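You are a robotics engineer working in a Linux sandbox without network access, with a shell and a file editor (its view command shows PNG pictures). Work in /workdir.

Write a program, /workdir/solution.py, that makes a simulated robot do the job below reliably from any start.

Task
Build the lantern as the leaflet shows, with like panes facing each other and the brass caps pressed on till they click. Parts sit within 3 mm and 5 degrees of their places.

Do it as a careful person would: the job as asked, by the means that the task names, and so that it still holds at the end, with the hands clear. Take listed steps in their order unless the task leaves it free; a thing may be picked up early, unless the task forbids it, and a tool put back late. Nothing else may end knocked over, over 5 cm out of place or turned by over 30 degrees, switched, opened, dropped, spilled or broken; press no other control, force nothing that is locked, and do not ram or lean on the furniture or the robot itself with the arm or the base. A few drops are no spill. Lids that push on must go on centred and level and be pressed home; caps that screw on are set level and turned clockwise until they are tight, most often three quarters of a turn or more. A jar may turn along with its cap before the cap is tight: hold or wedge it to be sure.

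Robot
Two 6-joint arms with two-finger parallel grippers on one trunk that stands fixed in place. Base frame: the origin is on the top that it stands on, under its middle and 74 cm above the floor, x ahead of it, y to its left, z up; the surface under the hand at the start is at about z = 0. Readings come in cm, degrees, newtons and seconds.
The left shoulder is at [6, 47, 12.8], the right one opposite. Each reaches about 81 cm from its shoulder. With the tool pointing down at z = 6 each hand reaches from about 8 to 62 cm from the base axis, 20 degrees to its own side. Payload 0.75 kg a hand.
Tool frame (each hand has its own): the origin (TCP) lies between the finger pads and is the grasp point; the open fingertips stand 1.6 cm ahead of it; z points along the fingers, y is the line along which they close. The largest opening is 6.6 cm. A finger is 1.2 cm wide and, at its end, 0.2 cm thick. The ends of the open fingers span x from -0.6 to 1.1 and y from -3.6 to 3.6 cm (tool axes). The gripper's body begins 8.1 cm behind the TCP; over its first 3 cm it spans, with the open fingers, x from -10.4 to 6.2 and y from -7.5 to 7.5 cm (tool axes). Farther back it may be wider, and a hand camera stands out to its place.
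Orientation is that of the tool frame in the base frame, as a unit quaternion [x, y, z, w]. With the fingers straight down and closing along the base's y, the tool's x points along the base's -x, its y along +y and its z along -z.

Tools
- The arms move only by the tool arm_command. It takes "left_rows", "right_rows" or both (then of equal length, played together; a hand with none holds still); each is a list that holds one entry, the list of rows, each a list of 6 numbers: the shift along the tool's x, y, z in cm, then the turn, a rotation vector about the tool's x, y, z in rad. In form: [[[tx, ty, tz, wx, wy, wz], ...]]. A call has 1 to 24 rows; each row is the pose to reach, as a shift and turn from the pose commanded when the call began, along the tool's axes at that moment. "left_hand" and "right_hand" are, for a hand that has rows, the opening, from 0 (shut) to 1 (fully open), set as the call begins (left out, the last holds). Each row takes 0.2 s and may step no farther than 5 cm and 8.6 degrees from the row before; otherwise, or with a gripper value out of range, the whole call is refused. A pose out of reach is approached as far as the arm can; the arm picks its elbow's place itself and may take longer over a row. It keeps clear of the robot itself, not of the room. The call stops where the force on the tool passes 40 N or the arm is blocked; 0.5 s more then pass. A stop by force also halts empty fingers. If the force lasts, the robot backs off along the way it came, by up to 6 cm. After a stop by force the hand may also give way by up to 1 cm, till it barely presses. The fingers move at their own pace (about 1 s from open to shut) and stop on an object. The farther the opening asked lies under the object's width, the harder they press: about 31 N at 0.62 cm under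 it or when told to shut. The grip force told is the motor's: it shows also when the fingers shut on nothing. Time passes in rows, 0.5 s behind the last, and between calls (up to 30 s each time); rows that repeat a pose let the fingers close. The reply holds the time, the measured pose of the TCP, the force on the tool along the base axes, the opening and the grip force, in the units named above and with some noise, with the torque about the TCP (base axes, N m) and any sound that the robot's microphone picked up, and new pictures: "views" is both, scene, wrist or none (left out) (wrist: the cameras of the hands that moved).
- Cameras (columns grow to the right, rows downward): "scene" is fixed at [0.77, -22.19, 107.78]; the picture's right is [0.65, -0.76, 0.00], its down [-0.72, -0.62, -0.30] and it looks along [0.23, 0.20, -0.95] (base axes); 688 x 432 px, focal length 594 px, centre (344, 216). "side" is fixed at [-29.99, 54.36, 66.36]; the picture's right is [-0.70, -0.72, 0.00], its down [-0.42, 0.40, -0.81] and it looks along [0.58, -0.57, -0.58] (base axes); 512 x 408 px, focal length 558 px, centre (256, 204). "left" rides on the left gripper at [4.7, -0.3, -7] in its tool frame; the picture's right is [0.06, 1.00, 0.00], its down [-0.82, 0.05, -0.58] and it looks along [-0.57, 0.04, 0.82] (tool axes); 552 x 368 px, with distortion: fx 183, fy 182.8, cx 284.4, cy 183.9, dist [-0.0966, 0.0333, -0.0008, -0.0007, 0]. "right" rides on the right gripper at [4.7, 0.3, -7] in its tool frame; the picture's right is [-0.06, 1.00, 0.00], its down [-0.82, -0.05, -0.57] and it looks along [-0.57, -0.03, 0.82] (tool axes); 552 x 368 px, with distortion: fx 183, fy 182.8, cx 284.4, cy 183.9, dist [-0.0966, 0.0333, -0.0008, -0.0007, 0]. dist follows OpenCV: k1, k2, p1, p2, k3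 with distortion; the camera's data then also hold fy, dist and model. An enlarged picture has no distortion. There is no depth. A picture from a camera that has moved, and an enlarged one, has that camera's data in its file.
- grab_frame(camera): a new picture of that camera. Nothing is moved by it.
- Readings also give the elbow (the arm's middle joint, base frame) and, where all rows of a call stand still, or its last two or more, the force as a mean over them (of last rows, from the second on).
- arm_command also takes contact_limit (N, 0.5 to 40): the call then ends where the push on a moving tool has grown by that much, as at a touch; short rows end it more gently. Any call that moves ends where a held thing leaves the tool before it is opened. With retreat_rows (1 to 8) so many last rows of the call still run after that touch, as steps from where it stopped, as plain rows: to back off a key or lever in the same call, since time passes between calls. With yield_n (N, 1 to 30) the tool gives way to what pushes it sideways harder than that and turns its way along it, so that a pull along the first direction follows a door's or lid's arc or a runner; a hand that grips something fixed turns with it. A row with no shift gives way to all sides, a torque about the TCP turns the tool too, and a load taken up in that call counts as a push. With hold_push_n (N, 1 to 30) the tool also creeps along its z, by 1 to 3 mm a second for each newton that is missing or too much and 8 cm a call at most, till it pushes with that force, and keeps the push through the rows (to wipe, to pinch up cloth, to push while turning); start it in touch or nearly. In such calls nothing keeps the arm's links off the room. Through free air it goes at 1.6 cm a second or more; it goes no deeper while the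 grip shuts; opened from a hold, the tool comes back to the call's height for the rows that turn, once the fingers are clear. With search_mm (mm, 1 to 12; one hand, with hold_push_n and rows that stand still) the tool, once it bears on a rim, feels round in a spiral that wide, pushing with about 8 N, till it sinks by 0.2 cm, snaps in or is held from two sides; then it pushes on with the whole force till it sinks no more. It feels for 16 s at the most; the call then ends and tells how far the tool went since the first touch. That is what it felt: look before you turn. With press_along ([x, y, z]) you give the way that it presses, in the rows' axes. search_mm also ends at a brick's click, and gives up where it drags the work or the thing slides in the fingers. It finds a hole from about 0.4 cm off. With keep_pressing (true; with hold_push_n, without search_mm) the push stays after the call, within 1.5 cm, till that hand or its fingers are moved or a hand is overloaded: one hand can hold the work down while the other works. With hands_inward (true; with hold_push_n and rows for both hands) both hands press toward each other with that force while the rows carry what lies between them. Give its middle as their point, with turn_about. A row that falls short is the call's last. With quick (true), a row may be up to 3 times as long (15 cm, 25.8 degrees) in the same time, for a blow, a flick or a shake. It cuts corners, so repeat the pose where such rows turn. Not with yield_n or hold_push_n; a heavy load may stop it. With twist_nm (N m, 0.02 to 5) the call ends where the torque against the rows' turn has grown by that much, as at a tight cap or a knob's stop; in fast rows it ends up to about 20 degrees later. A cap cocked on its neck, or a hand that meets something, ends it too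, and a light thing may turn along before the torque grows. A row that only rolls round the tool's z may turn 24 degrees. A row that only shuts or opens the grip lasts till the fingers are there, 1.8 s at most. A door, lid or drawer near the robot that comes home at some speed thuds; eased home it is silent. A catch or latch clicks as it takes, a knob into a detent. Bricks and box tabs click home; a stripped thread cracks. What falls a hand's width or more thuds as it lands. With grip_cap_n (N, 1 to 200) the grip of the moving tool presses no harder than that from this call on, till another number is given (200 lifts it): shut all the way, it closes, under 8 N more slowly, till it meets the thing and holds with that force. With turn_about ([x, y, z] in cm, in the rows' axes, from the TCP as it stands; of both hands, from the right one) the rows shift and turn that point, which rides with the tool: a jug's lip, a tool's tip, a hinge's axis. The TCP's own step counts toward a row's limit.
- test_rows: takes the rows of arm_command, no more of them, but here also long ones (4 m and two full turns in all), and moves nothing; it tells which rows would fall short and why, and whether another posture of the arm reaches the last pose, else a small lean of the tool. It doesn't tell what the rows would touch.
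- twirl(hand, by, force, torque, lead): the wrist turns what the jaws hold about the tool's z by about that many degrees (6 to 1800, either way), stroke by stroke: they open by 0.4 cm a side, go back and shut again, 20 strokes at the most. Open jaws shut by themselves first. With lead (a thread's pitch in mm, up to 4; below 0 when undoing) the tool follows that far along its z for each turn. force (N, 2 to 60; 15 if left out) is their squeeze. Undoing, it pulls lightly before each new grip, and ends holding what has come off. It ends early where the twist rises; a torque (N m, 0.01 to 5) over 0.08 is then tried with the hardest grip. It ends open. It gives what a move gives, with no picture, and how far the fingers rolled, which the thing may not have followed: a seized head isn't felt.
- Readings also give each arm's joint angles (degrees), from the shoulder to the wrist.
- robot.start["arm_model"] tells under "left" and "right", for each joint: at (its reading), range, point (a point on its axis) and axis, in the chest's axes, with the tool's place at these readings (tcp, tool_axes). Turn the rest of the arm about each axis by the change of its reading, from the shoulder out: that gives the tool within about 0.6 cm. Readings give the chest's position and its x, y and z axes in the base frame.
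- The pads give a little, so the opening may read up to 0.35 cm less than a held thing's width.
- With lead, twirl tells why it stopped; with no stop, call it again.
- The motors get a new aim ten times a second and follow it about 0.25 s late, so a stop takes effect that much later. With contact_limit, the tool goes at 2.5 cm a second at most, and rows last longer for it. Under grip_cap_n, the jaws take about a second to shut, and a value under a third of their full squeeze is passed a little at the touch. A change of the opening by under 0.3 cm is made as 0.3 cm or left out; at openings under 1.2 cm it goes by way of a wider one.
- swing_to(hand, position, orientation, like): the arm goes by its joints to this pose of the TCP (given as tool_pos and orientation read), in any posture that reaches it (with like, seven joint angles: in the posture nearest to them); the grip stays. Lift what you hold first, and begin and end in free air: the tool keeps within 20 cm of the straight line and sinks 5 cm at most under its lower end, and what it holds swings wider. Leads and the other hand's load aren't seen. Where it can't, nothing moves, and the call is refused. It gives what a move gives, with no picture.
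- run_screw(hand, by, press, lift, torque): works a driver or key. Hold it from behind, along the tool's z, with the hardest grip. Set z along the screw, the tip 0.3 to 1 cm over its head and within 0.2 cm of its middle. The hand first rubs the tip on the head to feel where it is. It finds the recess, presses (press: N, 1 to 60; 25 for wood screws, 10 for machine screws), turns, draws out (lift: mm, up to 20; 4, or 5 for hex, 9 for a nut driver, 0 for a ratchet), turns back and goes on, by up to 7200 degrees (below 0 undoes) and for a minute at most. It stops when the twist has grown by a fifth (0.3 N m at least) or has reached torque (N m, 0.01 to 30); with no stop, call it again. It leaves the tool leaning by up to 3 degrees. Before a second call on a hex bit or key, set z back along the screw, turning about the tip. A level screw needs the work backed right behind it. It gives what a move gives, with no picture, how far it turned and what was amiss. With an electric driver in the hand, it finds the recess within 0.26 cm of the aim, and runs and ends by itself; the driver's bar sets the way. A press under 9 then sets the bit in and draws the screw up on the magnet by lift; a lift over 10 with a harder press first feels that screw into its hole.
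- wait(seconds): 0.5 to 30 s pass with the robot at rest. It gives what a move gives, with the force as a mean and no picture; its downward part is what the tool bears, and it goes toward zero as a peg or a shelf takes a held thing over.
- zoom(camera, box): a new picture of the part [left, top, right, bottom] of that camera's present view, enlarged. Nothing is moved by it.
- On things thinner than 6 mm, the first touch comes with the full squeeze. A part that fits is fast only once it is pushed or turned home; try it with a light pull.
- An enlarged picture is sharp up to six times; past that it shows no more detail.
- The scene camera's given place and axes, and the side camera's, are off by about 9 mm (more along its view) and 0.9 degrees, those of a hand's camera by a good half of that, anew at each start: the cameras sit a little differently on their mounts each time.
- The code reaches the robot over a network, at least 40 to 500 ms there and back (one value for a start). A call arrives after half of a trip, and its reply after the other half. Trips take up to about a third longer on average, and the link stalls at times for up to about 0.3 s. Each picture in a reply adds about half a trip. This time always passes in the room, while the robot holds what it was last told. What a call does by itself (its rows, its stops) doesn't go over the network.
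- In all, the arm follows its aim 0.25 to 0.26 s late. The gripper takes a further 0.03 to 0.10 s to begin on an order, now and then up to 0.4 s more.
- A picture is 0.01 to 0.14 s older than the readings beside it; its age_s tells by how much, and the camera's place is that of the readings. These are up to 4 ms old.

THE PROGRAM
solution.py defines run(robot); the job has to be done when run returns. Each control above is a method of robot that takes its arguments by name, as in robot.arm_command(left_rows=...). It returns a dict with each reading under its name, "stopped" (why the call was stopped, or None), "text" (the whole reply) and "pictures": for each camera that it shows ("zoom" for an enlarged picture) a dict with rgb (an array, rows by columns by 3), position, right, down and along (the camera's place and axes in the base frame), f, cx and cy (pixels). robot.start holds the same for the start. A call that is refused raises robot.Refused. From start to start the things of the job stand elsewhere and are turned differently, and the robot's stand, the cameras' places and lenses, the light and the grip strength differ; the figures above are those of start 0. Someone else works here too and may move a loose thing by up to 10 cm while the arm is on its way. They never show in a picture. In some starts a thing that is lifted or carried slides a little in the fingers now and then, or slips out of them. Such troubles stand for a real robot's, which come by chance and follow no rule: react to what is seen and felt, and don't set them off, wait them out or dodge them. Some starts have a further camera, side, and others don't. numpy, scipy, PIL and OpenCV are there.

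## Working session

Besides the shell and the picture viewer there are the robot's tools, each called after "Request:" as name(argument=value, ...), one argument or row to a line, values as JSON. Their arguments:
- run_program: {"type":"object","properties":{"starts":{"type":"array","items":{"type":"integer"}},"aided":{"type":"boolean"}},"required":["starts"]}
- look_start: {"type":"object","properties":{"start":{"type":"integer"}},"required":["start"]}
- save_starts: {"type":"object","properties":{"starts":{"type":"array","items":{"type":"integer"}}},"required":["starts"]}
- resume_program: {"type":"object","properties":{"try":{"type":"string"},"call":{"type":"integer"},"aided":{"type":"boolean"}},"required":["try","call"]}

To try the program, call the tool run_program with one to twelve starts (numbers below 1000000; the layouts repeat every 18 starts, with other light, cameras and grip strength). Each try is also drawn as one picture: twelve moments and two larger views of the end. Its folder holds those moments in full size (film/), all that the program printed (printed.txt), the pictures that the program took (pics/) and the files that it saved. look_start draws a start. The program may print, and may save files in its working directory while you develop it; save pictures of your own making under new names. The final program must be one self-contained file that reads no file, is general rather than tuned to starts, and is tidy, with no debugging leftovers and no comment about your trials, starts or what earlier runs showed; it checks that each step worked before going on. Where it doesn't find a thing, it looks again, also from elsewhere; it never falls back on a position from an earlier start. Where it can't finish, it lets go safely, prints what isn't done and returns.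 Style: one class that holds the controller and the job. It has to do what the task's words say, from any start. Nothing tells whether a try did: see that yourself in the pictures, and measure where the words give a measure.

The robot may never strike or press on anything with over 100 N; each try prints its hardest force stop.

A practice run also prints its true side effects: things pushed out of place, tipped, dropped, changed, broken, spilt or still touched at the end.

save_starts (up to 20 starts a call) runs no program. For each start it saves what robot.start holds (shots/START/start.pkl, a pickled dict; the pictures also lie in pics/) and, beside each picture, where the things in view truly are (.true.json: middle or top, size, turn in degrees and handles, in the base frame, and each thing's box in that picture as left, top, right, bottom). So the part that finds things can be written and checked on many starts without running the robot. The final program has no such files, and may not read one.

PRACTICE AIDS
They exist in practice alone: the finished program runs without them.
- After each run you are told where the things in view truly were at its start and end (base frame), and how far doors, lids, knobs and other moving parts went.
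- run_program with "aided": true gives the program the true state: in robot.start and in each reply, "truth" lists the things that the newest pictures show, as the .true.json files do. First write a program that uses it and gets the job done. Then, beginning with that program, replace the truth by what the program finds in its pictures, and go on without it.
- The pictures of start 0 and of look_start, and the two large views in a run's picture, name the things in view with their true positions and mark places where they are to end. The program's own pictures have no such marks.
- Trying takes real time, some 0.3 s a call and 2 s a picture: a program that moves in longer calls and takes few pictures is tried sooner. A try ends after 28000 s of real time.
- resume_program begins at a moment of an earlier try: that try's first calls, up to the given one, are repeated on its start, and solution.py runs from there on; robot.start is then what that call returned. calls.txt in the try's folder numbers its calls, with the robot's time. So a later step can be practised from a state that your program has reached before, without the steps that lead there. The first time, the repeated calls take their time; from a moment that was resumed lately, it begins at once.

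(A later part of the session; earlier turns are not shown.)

```bash
cd /workdir; ls; ls src; wc -l src/*; cat build.sh; cat src/a_geometry.py src/b_kit.py
```

```text
__pycache__
build.sh
dev.py
dump.py
ex1.py
ex2.py
ex3.py
ex4.py
exlib.py
fitk.py
fr.py
geo0.py
kin0.py
meas.py
mock.py
pics
pnp1.py
runs
sheet.py
shots
solution.py
src
start0
t1.py
t2.py
t3.py
t4.py
t5.py
t6.py
t7.py
v
vis0.py
x1.py
a_geometry.py
b_kit.py
c_edges.py
d_arm.py
e_control.py
f_looking.py
h_planning.py
i_handling.py
j_job.py
z_debug.py
  182 src/a_geometry.py
   81 src/b_kit.py
  212 src/c_edges.py
  135 src/d_arm.py
  243 src/e_control.py
  208 src/f_looking.py
  112 src/h_planning.py
  152 src/i_handling.py
  103 src/j_job.py
   49 src/z_debug.py
 1477 total
#!/bin/bash
# build.sh [experiment file]: dev build; build.sh final: the clean program
cd /workdir
if [ "$1" = final ]; then cat src/[a-y]_*.py > solution.py; else cat src/[a-y]_*.py src/z_debug.py $1 > solution.py; fi
python3 -m py_compile solution.py && wc -l solution.py
"""Builds the lantern of the leaflet with two arms.

All places are kept in the board's frame: its origin lies on the table under the middle of the mat,
x points away from the robot and z up. Lengths are in cm and joint angles in degrees. Cameras and
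parts are located by fitting the edges of a model of the kit to the pictures.
"""
import itertools
from types import SimpleNamespace as Record

import cv2
import numpy as np
from scipy.spatial import ConvexHull
from scipy.spatial.transform import Rotation

HANDS = ("left", "right")
UP = np.array([0.0, 0.0, 1.0])


# ---------------------------------------------------------------- poses

def pose(rotation=None, position=(0, 0, 0)):
    T = np.eye(4)
    T[:3, 3] = position
    if rotation is not None:
        T[:3, :3] = rotation
    return T


def at(x, y, z, yaw=0.0):
    return pose(spin(2, yaw), (x, y, z))


def spin(axis, degrees):
    """Rotation matrices about the x, y or z axis (0, 1, 2), for one angle or an array of them."""
    angle = np.radians(degrees)
    i, j = (axis + 1) % 3, (axis + 2) % 3
    R = np.zeros(np.shape(angle) + (3, 3))
    R[..., axis, axis] = 1
    R[..., i, i] = R[..., j, j] = np.cos(angle)
    R[..., j, i] = np.sin(angle)
    R[..., i, j] = -R[..., j, i]
    return R


def inverse(T):
    return pose(T[:3, :3].T, -T[:3, :3].T @ T[:3, 3])


def apply(T, points):
    return np.asarray(points, float) @ T[:3, :3].T + T[:3, 3]


def shifted(T, shift):
    return pose(T[:3, :3], T[:3, 3] + shift)


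def nudged(T, step):
    """T after a shift and a turn (a rotation vector, about T's origin), both in the outer axes."""
    return pose(Rotation.from_rotvec(step[3:]).as_matrix() @ T[:3, :3], T[:3, 3] + step[:3])


def nudged_against(T, step):
    """Where a camera at T must be to see the world as if that had taken the step about the camera."""
    R = Rotation.from_rotvec(-step[3:]).as_matrix()
    return pose(R @ T[:3, :3], T[:3, 3] - R @ step[:3])


def offset(A, B):
    """The step that nudges B to A; both may be stacks of poses."""
    turn = Rotation.from_matrix(A[..., :3, :3] @ np.swapaxes(B[..., :3, :3], -1, -2))
    return np.concatenate([A[..., :3, 3] - B[..., :3, 3], turn.as_rotvec()], -1)


def unit(v):
    return v / (np.linalg.norm(v, axis=-1, keepdims=True) + 1e-12)


def angle_between(a, b):
    return float(np.degrees(np.arccos(np.clip(unit(a) @ unit(b), -1, 1))))


def spread(shift, turn, axes=np.eye(3)):
    """Covariance of a pose from its standard deviations (cm, degrees) along the given axes."""
    deviations = np.r_[np.broadcast_to(shift, 3), np.radians(np.broadcast_to(turn, 3))]
    A = np.kron(np.eye(2), axes) * deviations
    return A @ A.T


def leaning(azimuth, lean, roll=0.0):
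    """Tool axes that point down, leaning towards the azimuth; at roll 0 the camera is the low side."""
    return spin(2, azimuth) @ spin(1, 180.0 - lean) @ spin(2, roll)


# ---------------------------------------------------------------- shapes

def hull(points):
    """A convex solid: its planes, and its edges as rows of both ends, both normals and sharpness."""
    points = np.asarray(points, float)
    h = ConvexHull(points)
    edges = []
    for i, neighbours in enumerate(h.neighbors):
        for k, j in enumerate(neighbours):
            n, m = h.equations[i, :3], h.equations[j, :3]
            if i < j and n @ m < 0.9999:
                a, b = points[np.delete(h.simplices[i], k)]
                edges.append(np.r_[a, b, n, m, n @ m < 0.6])
    centre = (points.min(0) + points.max(0)) / 2
    return Record(planes=np.unique(h.equations.round(6), axis=0), edges=np.array(edges), centre=centre,
                  radius=np.linalg.norm(points - centre, axis=1).max())


def box(xs, ys, zs, bevel=0.0):
    corners = np.array(list(itertools.product(xs, ys, zs)), float)
    inward = np.sign(corners.mean(0) - corners) * bevel
    return hull(np.unique(np.vstack([corners + inward * (1 - keep) for keep in np.eye(3)]), axis=0))


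def ring(radius, z, centre=(0, 0), sides=28):
    a = (np.arange(sides) + 0.5) * 2 * np.pi / sides
    radius = radius * 2 / (1 + np.cos(np.pi / sides))
    return np.c_[centre[0] + radius * np.cos(a), centre[1] + radius * np.sin(a), np.full(sides, z)]


def square(half, z, centre=(0, 0)):
    return np.array([[centre[0] + i * half, centre[1] + j * half, z] for i, j in CORNERS])


def turned(*profile, sides=28):
    """A convex solid of revolution about z from pairs of radius and height."""
    return hull(np.vstack([ring(r, z, sides=sides) for r, z in profile]))


def lines(points, normal=UP, closed=True):
    """Edges that are drawn on a face, like the rim of a hole."""
    points = np.asarray(points, float)
    ends = zip(points, np.roll(points, -1, 0)) if closed else zip(points[:-1], points[1:])
    return np.array([np.r_[a, b, normal, normal, 1] for a, b in ends])


def along_edges(edges, counts):
    """Points spread evenly over the edges, and the index of the edge that each lies on."""
    index = np.repeat(np.arange(len(edges)), counts)
    share = (np.arange(len(index)) - np.repeat(np.cumsum(counts) - counts, counts) + 0.5) / counts[index]
    return edges[index, :3] + share[:, None] * (edges[index, 3:6] - edges[index, :3]), index


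def shape(solids, marks=(), grain=0.7):
    """Convex solids and marks on them, with points on their edges for clearance checks."""
    edges = np.vstack([s.edges for s in solids])
    counts = np.ceil(np.linalg.norm(edges[:, 3:6] - edges[:, :3], axis=1) / grain).astype(int)
    points = np.vstack([edges[:, :3], along_edges(edges, counts)[0]])
    points = points[np.unique((points * 2 / grain).round(), axis=0, return_index=True)[1]]
    centre = (points.min(0) + points.max(0)) / 2
    return Record(solids=solids, edges=np.vstack([edges, *marks]), points=points, centre=centre,
                  radius=np.linalg.norm(points - centre, axis=1).max())


def depth_outside(solid, points):
    """How far the points lie outside the solid; never more than their true distance."""
    return (points @ solid.planes[:, :3].T + solid.planes[:, 3]).max(-1)


def hidden(eye, points, bodies):
    """Which of the points lie behind or within one of the bodies, seen from the eye."""
    result = np.zeros(len(points), bool)
    for body in bodies:
        into = inverse(body.T)
        start, rays = apply(into, eye), (points - eye) @ into[:3, :3].T
        lengths = (rays * rays).sum(1)
        for solid in body.shape.solids:
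            share = np.clip(rays @ (solid.centre - start) / lengths, 0, 1)
            miss = ((start + share[:, None] * rays - solid.centre) ** 2).sum(1)
            near = np.flatnonzero((miss < solid.radius ** 2) & ~result)
            height = solid.planes[:, :3] @ start + solid.planes[:, 3] + 0.03
            if len(near) and height.max() > 0:
                rate = rays[near] @ solid.planes[:, :3].T + 1e-12
                crossing = -height / rate
                enter = np.where(rate < 0, crossing, 0).max(1)
                result[near] = np.maximum(enter, 0) < np.minimum(np.where(rate > 0, crossing, 1).min(1), 1)
    return result


# ---------------------------------------------------------------- the kit

CORNERS = ((-1, -1), (1, -1), (1, 1), (-1, 1))
BOARD_TOP, MAT_TOP = 1.4, 1.6
BASE_HEIGHT, SOCKET_DEPTH, RECESS_DEPTH, POST_PITCH = 2.6, 1.6, 1.2, 5.0
POST_HEIGHT, PIN_HEIGHT, FRAME_HEIGHT = 10.4, 2.4, 1.4
POST_RACK = [at(8.5, y, 3.2) for y in (16.5, 23.0, 29.5, 36.0)]
PANE_RACK = [at(7.5, y, 1.4) for y in (-16.5, -22.7, -28.9, -35.1)]
FRAME_REST = at(-5.5, 28.0, 2.3)


def post_shape():
    """The origin lies in the post's shoulder; the grooves are in its +x and -y faces."""
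    tenon = hull(np.vstack([square(0.71, 0), square(0.71, -1.42), square(0.53, -SOCKET_DEPTH)]))
    pin = turned((0.45, POST_HEIGHT), (0.45, POST_HEIGHT + 1.8), (0.18, POST_HEIGHT + PIN_HEIGHT), sides=16)
    grooves = []
    for R in (np.eye(3), spin(2, -90)):
        grooves += [lines([R @ (1.1, y, z) for z in (0, POST_HEIGHT)], R[:, 0], False) for y in (-0.35, 0.35)]
        notch = ((1.1, -0.35), (0.55, -0.35), (0.55, 0.35), (1.1, 0.35))
        grooves.append(lines([R @ (x, y, POST_HEIGHT) for x, y in notch], closed=False))
    return shape([box((-1.1, 1.1), (-1.1, 1.1), (0, POST_HEIGHT)), tenon, pin], grooves)


def corner_places(pitch=POST_PITCH):
    return [(i * pitch, j * pitch) for i, j in CORNERS]


SHAPES = {
    "board": shape([box((-14.5, 14.5), (-40, 40), (0, BOARD_TOP)),
                    box((-9.5, 9.5), (-9.5, 9.5), (BOARD_TOP, MAT_TOP)),
                    box((6.5, 10.5), (13.75, 38.75), (BOARD_TOP, 3.2)),
                    box((2.0, 13.0), (-37.5, -14.1), (BOARD_TOP, 3.0))],
                   [lines(square(0.765, 3.2, T[:2, 3])) for T in POST_RACK], grain=1.5),
    "base": shape([box((-7, 7), (-7, 7), (0, BASE_HEIGHT))],
                  [lines(square(0.765, BASE_HEIGHT, c)) for c in corner_places()]
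                  + [lines(ring(2.09, BASE_HEIGHT))]),
    "post": post_shape(),
    "pane": shape([box((-4.35, 4.35), (-0.3, 0.3), (0, POST_HEIGHT))]),
    "frame": shape([box((-6.8, 6.8), (-6.8, 6.8), (0, FRAME_HEIGHT))],
                   [lines(ring(0.55, FRAME_HEIGHT, c, 12)) for c in corner_places()]
                   + [lines(ring(3.05, FRAME_HEIGHT))]),
    "candle": shape([turned((2.0, 0), (2.0, 4.3)), turned((0.35, 4.3), (0.35, 5.2), (0.1, 5.9), sides=12)]),
    "cap": shape([turned((0.9, 0), (0.9, 1.25), (0.78, 1.6), (0.5, 1.87), (0.15, 2.0))], grain=0.4),
    "lid": shape([turned((2.9, 0), (2.9, 1.0)), turned((3.7, 1.0), (3.7, 1.8)), turned((1.0, 1.8), (1.0, 4.2))]),
    "leaflet": shape([hull([(x, y, z) for x, z in ((0, 0), (14.5, 27), (25, 0)) for y in (-20.7, 20.7)])], grain=1.5),
}
TABLE = shape([box((-90, 90), (-110, 110), (-5, 0))], grain=50)

# How each kind of part is held: the pads' points on it with the azimuths that the tool may lean
# towards (None: any), how far ahead of the TCP they touch, its width there, the opening on the way
# to it and from it, how far the fingers draw back, how far it sinks into its place, and its mass.
SQUARE = (0, 90, 180, 270)
HANDLING = {
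    "candle": Record(pads=[((0, 0, 3.0), None)], ahead=0.5, width=4.0, wide=6.4, loose=5.2, back=5.0,
                     sink=RECESS_DEPTH, mass=0.04),
    "post": Record(pads=[((0, 0, 8.9), SQUARE)], ahead=0.4, width=2.2, wide=4.2, loose=3.6, back=6.5,
                   sink=SOCKET_DEPTH, mass=0.035),
    "pane": Record(pads=[((x, 0, 9.3), (0, 180)) for x in (0, -1.5, 1.5)], ahead=0.8, width=0.6, wide=2.8,
                   loose=1.8, back=5.0, sink=POST_HEIGHT, mass=0.06),
    "frame": Record(pads=[(spin(2, a) @ (4.925, 0, 0.7), (a - 90, a + 90)) for a in SQUARE], ahead=0.7, width=3.75,
                    wide=5.8, loose=4.8, back=4.5, sink=PIN_HEIGHT, mass=0.11),
    "cap": Record(pads=[((0, 0, 1.0), None)], ahead=1.0, width=1.8, wide=3.8, loose=3.0, back=3.5,
                  sink=PIN_HEIGHT - FRAME_HEIGHT, mass=0.03),
    "lid": Record(pads=[((0, 0, 3.2), None)], ahead=0.8, width=2.0, wide=4.4, loose=3.4, back=4.0,
                  sink=1.0, mass=0.04),
}
ROUND = ("candle", "cap", "lid")


def shade_chart():
    """Points on the flat tops of the kit and on the table round it, and how bright they are."""
    x, y = [a.ravel() for a in np.meshgrid(np.arange(-19.2, 16.5, 1.9), np.arange(-44.65, 45, 1.9))]
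    z, shade = np.zeros(len(x)), np.full(len(x), 0.6)
    for (x0, x1, y0, y1), top, value in (((-14.5, 14.5, -40, 40), BOARD_TOP, 1.0), ((-9.5, 9.5, -9.5, 9.5), MAT_TOP, 0.15),
                                         ((-7, 7, -7, 7), 4.2, 0.35), ((6.5, 10.5, 13.75, 38.75), 3.2, 0.2),
                                         ((2, 13, -37.5, -14.1), 3.0, 0.2), ((-12.3, 1.3, 21.2, 34.8), 3.7, 1.0)):
        within = (x > x0) & (x < x1) & (y > y0) & (y < y1)
        z[within], shade[within] = top, value
    return np.c_[x, y, z], shade.astype(np.float32)
```

```bash
cd /workdir; cat src/c_edges.py src/d_arm.py
```

```text
# ---------------------------------------------------------------- edges in pictures

def make_view(picture, T, covariance):
    """An undistorted picture with the pose of its camera and the covariance of that pose."""
    rgb = picture["rgb"]
    return Record(rgb=rgb, image=cv2.GaussianBlur(np.sqrt(rgb.astype(np.float32) + 4), (0, 0), 0.7),
                  f=picture["f"], centre=np.array([picture["cx"], picture["cy"]], float),
                  size=np.array(rgb.shape[1::-1]), T=T, covariance=covariance, maps={}, blockers=[], riders=[])


def camera_pose(picture):
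    u, _, vt = np.linalg.svd(np.array([picture["right"], picture["down"], picture["along"]]).T)
    return pose(u @ vt, picture["position"])


def project(view, points):
    local = (points - view.T[:3, 3]) @ view.T[:3, :3]
    return local[..., :2] / np.maximum(local[..., 2:], 0.1) * view.f + view.centre


def in_picture(view, points, border=4):
    uv = project(view, points)
    ahead = (points - view.T[:3, 3]) @ view.T[:3, 2] > 1
    return ahead & ((uv > border) & (uv < view.size - border)).all(-1)


def unseen(view, points, bodies):
    """Which points are hidden by the bodies, by the view's own blockers or by what rides with its camera."""
    riders = [Record(shape=b.shape, T=view.T @ b.T) for b in view.riders]
    return hidden(view.T[:3, 3], points, bodies + view.blockers + riders)


def visible_edges(view, body, bodies, step=6.0, border=4):
    """Points on the body's outline and sharp edges that the view shows, and the edges' directions.

    Both are in the body's frame, and the points lie about step pixels apart.
    """
    edges = body.shape.edges
    eye = apply(inverse(body.T), view.T[:3, 3])
    sight = eye - edges[:, :3]
    front, other = (sight * edges[:, 6:9]).sum(1) > 0, (sight * edges[:, 9:12]).sum(1) > 0
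    edges = edges[(front != other) | (front & (edges[:, 12] > 0))]
    lengths = np.linalg.norm(edges[:, 3:6] - edges[:, :3], axis=1)
    points, index = along_edges(edges, np.ceil(lengths / 0.04).astype(int))
    directions = unit(edges[:, 3:6] - edges[:, :3])[index]
    world = apply(body.T, points)
    stride = project(view, world + 0.04 * directions @ body.T[:3, :3].T) - project(view, world)
    run = np.cumsum(np.linalg.norm(stride, axis=1) * in_picture(view, world, border)) // step
    keep = np.flatnonzero(np.diff(run, prepend=0) > 0)
    keep = keep[~unseen(view, world[keep], bodies)]
    return points[keep], directions[keep]


def edge_geometry(view, T, points, directions):
    """World points, their pixels, the edges' normals in the picture and how a shift moves them across."""
    world = apply(T, points)
    uv = project(view, world)
    tangent = unit(project(view, world + 0.01 * directions @ T[:3, :3].T) - uv)
    normal = np.c_[-tangent[:, 1], tangent[:, 0]]
    depth = np.maximum((world - view.T[:3, 3]) @ view.T[:3, 2], 0.1)
    across = np.c_[normal * view.f, -(normal * (uv - view.centre)).sum(1)] / depth[:, None]
    return world, uv, normal, across @ view.T[:3, :3].T


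def nearest_edge(view, uv, normal, reach):
    """Distance along the normal to the likeliest edge within about reach pixels, and its strength."""
    span = int(2 * reach + 2)
    across, along = np.arange(-span - 1, span + 2), np.arange(-2.0, 3.0)
    tangent = np.c_[normal[:, 1], -normal[:, 0]]
    grid = (uv[:, None, None] - 0.5 + across[:, None, None] * normal[:, None, None]
            + along[:, None] * tangent[:, None, None]).astype(np.float32).reshape(len(uv), -1, 2)
    colours = cv2.remap(view.image, grid[..., 0], grid[..., 1], cv2.INTER_LINEAR, borderMode=cv2.BORDER_REPLICATE)
    colours = colours.reshape(len(uv), len(across), len(along), 3).mean(2)
    slope = np.sqrt(((colours[:, 2:] - colours[:, :-2]) ** 2).mean(2)) / 2
    before, peak, after = slope[:, :-2], slope[:, 1:-1], slope[:, 2:]
    distance = across[2:-2] + np.clip((before - after) / np.minimum(before - 2 * peak + after, -1e-6) / 2, -1, 1)
    strength = ((peak > before) & (peak >= after) & (peak > 0.06)) * peak / (peak + 0.25)
    best = np.arange(len(uv)), (strength * np.exp(-0.5 * (distance / reach) ** 2)).argmax(1)
    return distance[best], strength[best]


def edge_maps(view, level):
    """Edge strength for eight directions of the normal, in the picture halved `level` times."""
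    if level not in view.maps:
        image = view.image
        for _ in range(level):
            image = cv2.resize(cv2.GaussianBlur(image, (3, 3), 0), None, fx=0.5, fy=0.5, interpolation=cv2.INTER_AREA)
        gx, gy = cv2.Sobel(image, -1, 1, 0, scale=1 / 8), cv2.Sobel(image, -1, 0, 1, scale=1 / 8)
        xx, xy, yy = [cv2.transform(a * b, np.full((1, 3), 1 / 3)) for a, b in ((gx, gx), (gx, gy), (gy, gy))]
        maps = []
        for a in np.arange(8) * np.pi / 8:
            c, s = float(np.cos(a)), float(np.sin(a))
            across = np.maximum(c * c * xx + 2 * c * s * xy + s * s * yy, 0)
            m = np.maximum(np.sqrt(across) - 1.5 * np.sqrt(np.maximum(xx + yy - across, 0)), 0)
            maps.append(cv2.GaussianBlur((255 * m / (m + 0.4)).astype(np.uint8), (3, 3), 0))
        view.maps[level] = np.array(maps)
    return view.maps[level]


def pixels_after(view, points, pivot, steps):
    """Where the points would show after each of the steps, which turn about the pivot."""
    R = view.T[:3, :3].T @ Rotation.from_rotvec(steps[:, 3:]).as_matrix()
    origin = (pivot + steps[:, :3] - view.T[:3, 3]) @ view.T[:3, :3]
    local = R.astype(np.float32) @ (points - pivot).T.astype(np.float32) + origin[:, :, None].astype(np.float32)
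    return local[:, :2] * (view.f / np.maximum(local[:, 2:], 0.1)) + view.centre[:, None].astype(np.float32)


def cells(image, uv):
    """Rows and columns for stacks of pixel places, and which of them lie in the image."""
    u, v = uv.astype(np.int32).transpose(1, 0, 2)
    inside = (u >= 0) & (u < image.shape[-1]) & (v >= 0) & (v < image.shape[-2])
    return v * inside, u * inside, inside


def breed(score, covariance, rng, tries=2000):
    """The best step by score(steps, scatter): steps are drawn, and the best scattered ever less."""
    values, vectors = np.linalg.eigh(covariance)
    root = vectors * np.sqrt(np.maximum(values, 0))
    draws = rng.normal(size=(tries, 6)) * rng.uniform(0.5, 1.5, (tries, 1))
    draws[0] = 0
    for scatter in (0.4, 0.25, 0.15, 0.08, 0.04, 0.0):
        total = score(draws @ root.T, scatter) * (1 - 0.005 * (draws ** 2).sum(1))
        best = draws[np.argsort(-total)[:40]]
        draws = np.vstack([best, np.repeat(best, 20, 0) + scatter * rng.normal(size=(800, 6))])
    return root @ best[0]


def search_edges(groups, pivot, covariance, rng):
    """The step that best lays edge points on edges. A group is a view, points and their normals."""
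    groups = [(view, points, np.round(np.arctan2(n[:, 1], n[:, 0]) * 8 / np.pi).astype(int) % 8)
              for view, points, n in groups if len(points)]
    if not groups:
        return np.zeros(6)
    sample = rng.multivariate_normal(np.zeros(6), covariance, 60)
    widths = [np.median(pixels_after(view, points, pivot, sample).std(0).max(0)) for view, points, _ in groups]

    def score(steps, scatter):
        total = np.zeros(len(steps))
        for (view, points, direction), width in zip(groups, widths):
            level = int(np.clip(np.round(np.log2(0.4 * scatter * width + 1e-3)), 0, 3))
            maps = edge_maps(view, level)
            row, column, inside = cells(maps, pixels_after(view, points, pivot, steps) / 2 ** level)
            total += np.where(inside, maps[direction, row, column], 15).sum(1)
        return total

    return breed(score, covariance, rng)


def search_shades(view, points, shades, pivot, covariance, rng):
    """The step that best makes the picture's brightness at the points follow their expected shades."""
    grey = view.image[..., :2].mean(2)
    blurred = {size: cv2.GaussianBlur(grey, (0, 0), size) for size in (2, 6)}
    uv = np.stack(np.meshgrid(*[np.arange(4, n + 8, 8) for n in view.size]), -1)
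    rays = np.c_[(uv.reshape(-1, 2) - view.centre) / view.f, np.ones(uv.size // 2)]
    covered = hidden(np.zeros(3), 20 * rays, view.riders).reshape(uv.shape[:2])
    covered = cv2.dilate(covered.astype(np.uint8), np.ones((3, 3), np.uint8)) > 0

    def score(steps, scatter):
        row, column, inside = cells(grey, pixels_after(view, points, pivot, steps))
        inside &= ~covered[row // 8, column // 8]
        weight = inside.astype(np.float32) / np.maximum(inside.sum(1, keepdims=True), 1)
        a, b = [x - (x * weight).sum(1, keepdims=True) for x in (blurred[6 if scatter > 0.2 else 2][row, column], shades)]
        agreement = (a * b * weight).sum(1) / np.sqrt((a * a * weight).sum(1) * (b * b * weight).sum(1) + 1e-6)
        return np.maximum(agreement, 0) * inside.mean(1) ** 0.25

    return breed(score, covariance, rng, 3000)


def adjust(views, bodies, free, reaches=(4, 3, 2, 1.5, 1.2)):
    """Fits the views' poses and those of the free bodies together to the edges in the pictures.

    Each of them has a pose T to start from and a prior with a covariance. They get their new T and
    its covariance `fitted`; each body gets the share of its edges that were found, and their number.
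    """
    movers = views + free
    block = {id(m): slice(6 * k, 6 * k + 6) for k, m in enumerate(movers)}
    prior = np.zeros((6 * len(movers),) * 2)
    for m in movers:
        prior[block[id(m)], block[id(m)]] = np.linalg.inv(m.covariance + spread(1e-3, 1e-3))
    for turn, reach in enumerate(reaches):
        if turn in (0, 2):
            seen = [(v, b, *visible_edges(v, b, bodies)) for v in views for b in bodies]
            seen = [entry for entry in seen if len(entry[2])]
        terms = []
        for view, body, points, directions in seen:
            world, uv, normal, across = edge_geometry(view, body.T, points, directions)
            J = np.zeros((len(uv), len(prior)))
            for m, sign in ((view, -1), (body, 1)):
                if id(m) in block:
                    J[:, block[id(m)]] = sign * np.c_[across, np.cross(world - m.T[:3, 3], across)]
            slack = np.hypot(0.6, 0.03 * np.linalg.norm(across, axis=1))
            terms.append((J, *nearest_edge(view, uv, normal, reach), slack))
        H, step = prior, np.zeros(len(prior))
        if terms:
            J, distance, strength, slack = [np.concatenate(column) for column in zip(*terms)]
            pull = prior @ np.concatenate([offset(m.prior, m.T) for m in movers])
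            for _ in range(4):
                weight = 0.3 * strength / slack ** 2 / (1 + ((distance - J @ step) / (reach * slack)) ** 2) ** 2
                H = prior + J.T @ (J * weight[:, None])
                step = np.linalg.solve(H, pull + J.T @ (weight * distance))
        for m in movers:
            m.T = nudged(m.T, step[block[id(m)]])
    fitted = np.linalg.inv(H)
    for m in movers:
        m.fitted = fitted[block[id(m)], block[id(m)]]
    for m in views + bodies:
        found = [strength * (abs(distance - J @ step) < 1.5 * slack)
                 for (J, distance, strength, slack), (v, b, _, _) in zip(terms, seen) if m is v or m is b]
        m.count = sum(map(len, found))
        m.match = sum(f.sum() for f in found) / max(m.count, 1)


# ---------------------------------------------------------------- the arms

SHOULDER = np.array([6.0, 47.0, 12.8])
UPPER_ARM, FOREARM, WRIST_TO_TCP = np.array([5.955, 0.0, 30.0]), 30.0, 19.98
JOINT_RANGE = np.array([[-110, -70, 24, -125, 12, -170], [110, 66, 165, 125, 122, 170]], float)
FULL_OPENING = 6.6
STIFFNESS = np.array([0.75, 4.6, 4.0, 0.18, 0.65, 0.18])  # N m per degree
HAND_CENTRE = np.array([-1.5, 0.0, -13.0])

# Weight and friction keep each joint behind its aim. The factors of `lead_terms` are learnt while
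# the arms move; they start from these values and deviations.
LEAD_FACTORS = np.array([[0.02, 0, 0.13, 0], [0.17, -0.0305, 0.28, 0.0164], [-0.05, -0.013, 0.25, 0.006],
                         [0.03, -0.045, 0.11, 0], [0.02, -0.038, 0.13, 0], [0, 0, 0.06, 0]])
LEAD_DEVIATIONS = np.array([[0.05, 0, 0.05, 0], [0.2, 0.008, 0.15, 0.005], [0.15, 0.006, 0.1, 0.004],
                            [0.06, 0.015, 0.05, 0.005], [0.06, 0.015, 0.05, 0.005], [0.05, 0.01, 0.04, 0]])

# An arm's calibration: joint offsets, sag of shoulder and elbow, then the shift and turn of the
# arm's foot and of its camera. These are their deviations before anything has been seen.
CALIBRATION_PRIOR = np.r_[1.6, 1.1, 1.1, 3.5, 1.6, 3.0, 0.3, 0.3, 2.0, 2.0, 0.4, 0.15, 0.15, 0.5, [0.5] * 3, [0.5] * 3]

LINK_SHAPES = [
    shape([box((-8, 6), (-6, 6), (-10, 4))], grain=3),
    shape([box((-2.5, 2.5), (-5, 5), (0, 30)), box((-2.5, 9), (-5.5, 5.5), (25, 33.5))], grain=3),
    shape([box((-3, 3), (-5, 5), (0, 12)), box((-2.8, 2.8), (-3.5, 3.5), (12, 32))], grain=2),
    shape([box((-3.8, 2.8), (-7.5, 7.5), (-10.5, -7.5)), box((2.8, 6.2), (-1.2, 1.2), (-10, -7.4)),
           box((-11.5, -3.8), (-2.4, 2.4), (-14.5, -9.3)), box((-4.2, 2.2), (-3.2, 3.2), (-22, -10.5))], grain=1.2),
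]
FINGERS = [shape([hull([(x, side * y, z) for xs, ys, z in (((-0.6, 0.6), (0, 0.25), 1.55),
                                                           ((-3.0, 2.2), (0.6, 2.6), -5.5),
                                                           ((-3.0, 2.2), (0.8, 2.8), -7.5))
                        for x in xs for y in ys])], grain=0.5) for side in (-1, 1)]
FIXED_ROBOT = shape([turned((5.5, 0), (5.5, 7)), hull(np.vstack([ring(3, 7, sides=8), ring(3, 60, (-15, 0), 8)]))]
                    + [hull(np.vstack([ring(11.5, z, (6, y), 8) for z in (0, 3)])) for y in (-47, 47)], grain=2)


def stack_poses(R, p):
    T = np.zeros(np.broadcast_shapes(R.shape[:-2], p.shape[:-1]) + (4, 4))
    T[..., :3, :3], T[..., :3, 3], T[..., 3, 3] = R, p, 1
    return T


def small_poses(x):
    """Poses from shifts and small turns in degrees."""
    return stack_poses(spin(0, x[..., 3]) @ spin(1, x[..., 4]) @ spin(2, x[..., 5]), x[..., :3])


def link_poses(side, q):
    """Turret, upper arm, forearm and tool as seen from the shoulder; side is -1 for the left arm."""
    q = np.asarray(q, float)
    turret = spin(2, side * q[..., 0])
    upper = turret @ spin(1, q[..., 1])
    fore = upper @ spin(1, q[..., 2])
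    tool = fore @ spin(2, side * q[..., 3]) @ spin(1, q[..., 4]) @ spin(2, side * q[..., 5])
    elbow = upper @ UPPER_ARM
    tcp = elbow + FOREARM * fore[..., 2] + WRIST_TO_TCP * tool[..., 2]
    return [stack_poses(R, p) for R, p in ((turret, 0 * tcp), (upper, 0 * tcp), (fore, elbow), (tool, tcp))]


def tool_jacobian(side, q):
    """Shift (cm) and turn (rad) of the tool for a degree of each joint."""
    return offset(link_poses(side, q + 0.01 * np.eye(6))[3], link_poses(side, q)[3]).T * 100


def joint_angles(side, T):
    """The joints for tool poses seen from the shoulder, with the elbow up; NaN where out of reach."""
    x, y, z = np.moveaxis(T[..., :3, 3] - WRIST_TO_TCP * T[..., :3, 2], -1, 0)
    upper, crank = np.linalg.norm(UPPER_ARM), np.arctan2(UPPER_ARM[0], UPPER_ARM[2])
    cosine = (x * x + y * y + z * z - upper ** 2 - FOREARM ** 2) / (2 * upper * FOREARM)
    bend = np.arccos(np.where(abs(cosine) < 1, cosine, np.nan))
    swing = np.degrees(np.arctan2(y, x))
    lift = np.degrees(np.arctan2(np.hypot(x, y), z) - crank
                      - np.arctan2(FOREARM * np.sin(bend), upper + FOREARM * np.cos(bend)))
    elbow = np.degrees(bend + crank)
    M = spin(1, -lift - elbow) @ spin(2, -swing) @ T[..., :3, :3]
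    wrist = np.degrees([np.arctan2(M[..., 1, 2], M[..., 0, 2]), np.arccos(np.clip(M[..., 2, 2], -1, 1)),
                        np.arctan2(M[..., 2, 1], -M[..., 2, 0])])
    return np.stack([side * swing, lift, elbow, side * wrist[0], wrist[1], side * wrist[2]], -1)


def leverage(q):
    """How far ahead the wrist is of the shoulder and of the elbow."""
    lift, pitch = np.radians(q[..., 1]), np.radians(q[..., 1] + q[..., 2])
    fore = FOREARM * np.sin(pitch)
    return UPPER_ARM[0] * np.cos(lift) + UPPER_ARM[2] * np.sin(lift) + fore, fore


def joint_errors(q, calibration):
    """True joint angles minus those that are read."""
    reach, fore = leverage(q)
    return (calibration[..., :6] + np.eye(6)[1] * (calibration[..., 6] * (reach - 40) / 20)[..., None]
            + np.eye(6)[2] * (calibration[..., 7] * (fore - 28) / 20)[..., None])


def lever_arms(side, q, point=HAND_CENTRE):
    """How far a point of the tool sinks for a radian of each joint: the lever of a weight there."""
    height = (link_poses(side, q[..., None, :] + np.vstack([np.zeros(6), 0.01 * np.eye(6)]))[3] @ np.r_[point, 1])[..., 2]
    return (height[..., :1] - height[..., 1:]) / np.radians(0.01)


def lead_terms(side, q, directions):
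    """What the lead of an aim over its joint depends on, for joints that move in these directions."""
    lever = lever_arms(side, q)
    return np.stack([np.ones_like(lever), lever, directions + 0 * lever, directions * abs(lever)], -1)


def strain(q):
    """How awkward postures are: stretched, near a joint's end or with a straight wrist."""
    low, high = JOINT_RANGE
    ease = np.minimum((q - low) / (10, 10, 25, 50, 25, 15), (high - q) / (10, 10, 10, 50, 10, 15))
    cost = (np.maximum(1 - ease, 0) ** 2).sum(-1)
    return np.where((ease >= 0).all(-1), cost, np.inf)


def gap_between(a, b, limit):
    """The least distance between two bodies, negative where they overlap, and the limit at most."""
    for one, other in ((a, b), (b, a)):
        relative = inverse(other.T) @ one.T
        centre, points = apply(relative, one.shape.centre), None
        for solid in other.shape.solids:
            if depth_outside(solid, centre) < one.shape.radius + limit:
                points = apply(relative, one.shape.points) if points is None else points
                limit = min(limit, depth_outside(solid, points).min())
    return limit


def least_gap(these, those, limit):
    if these and those:
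        centres = [np.array([apply(b.T, b.shape.centre) for b in group]) for group in (these, those)]
        apart = (np.linalg.norm(centres[0][:, None] - centres[1], axis=2)
                 - np.add.outer([b.shape.radius for b in these], [b.shape.radius for b in those]))
        for i, j in np.argwhere(apart < limit):
            limit = gap_between(these[i], those[j], limit)
    return limit
```

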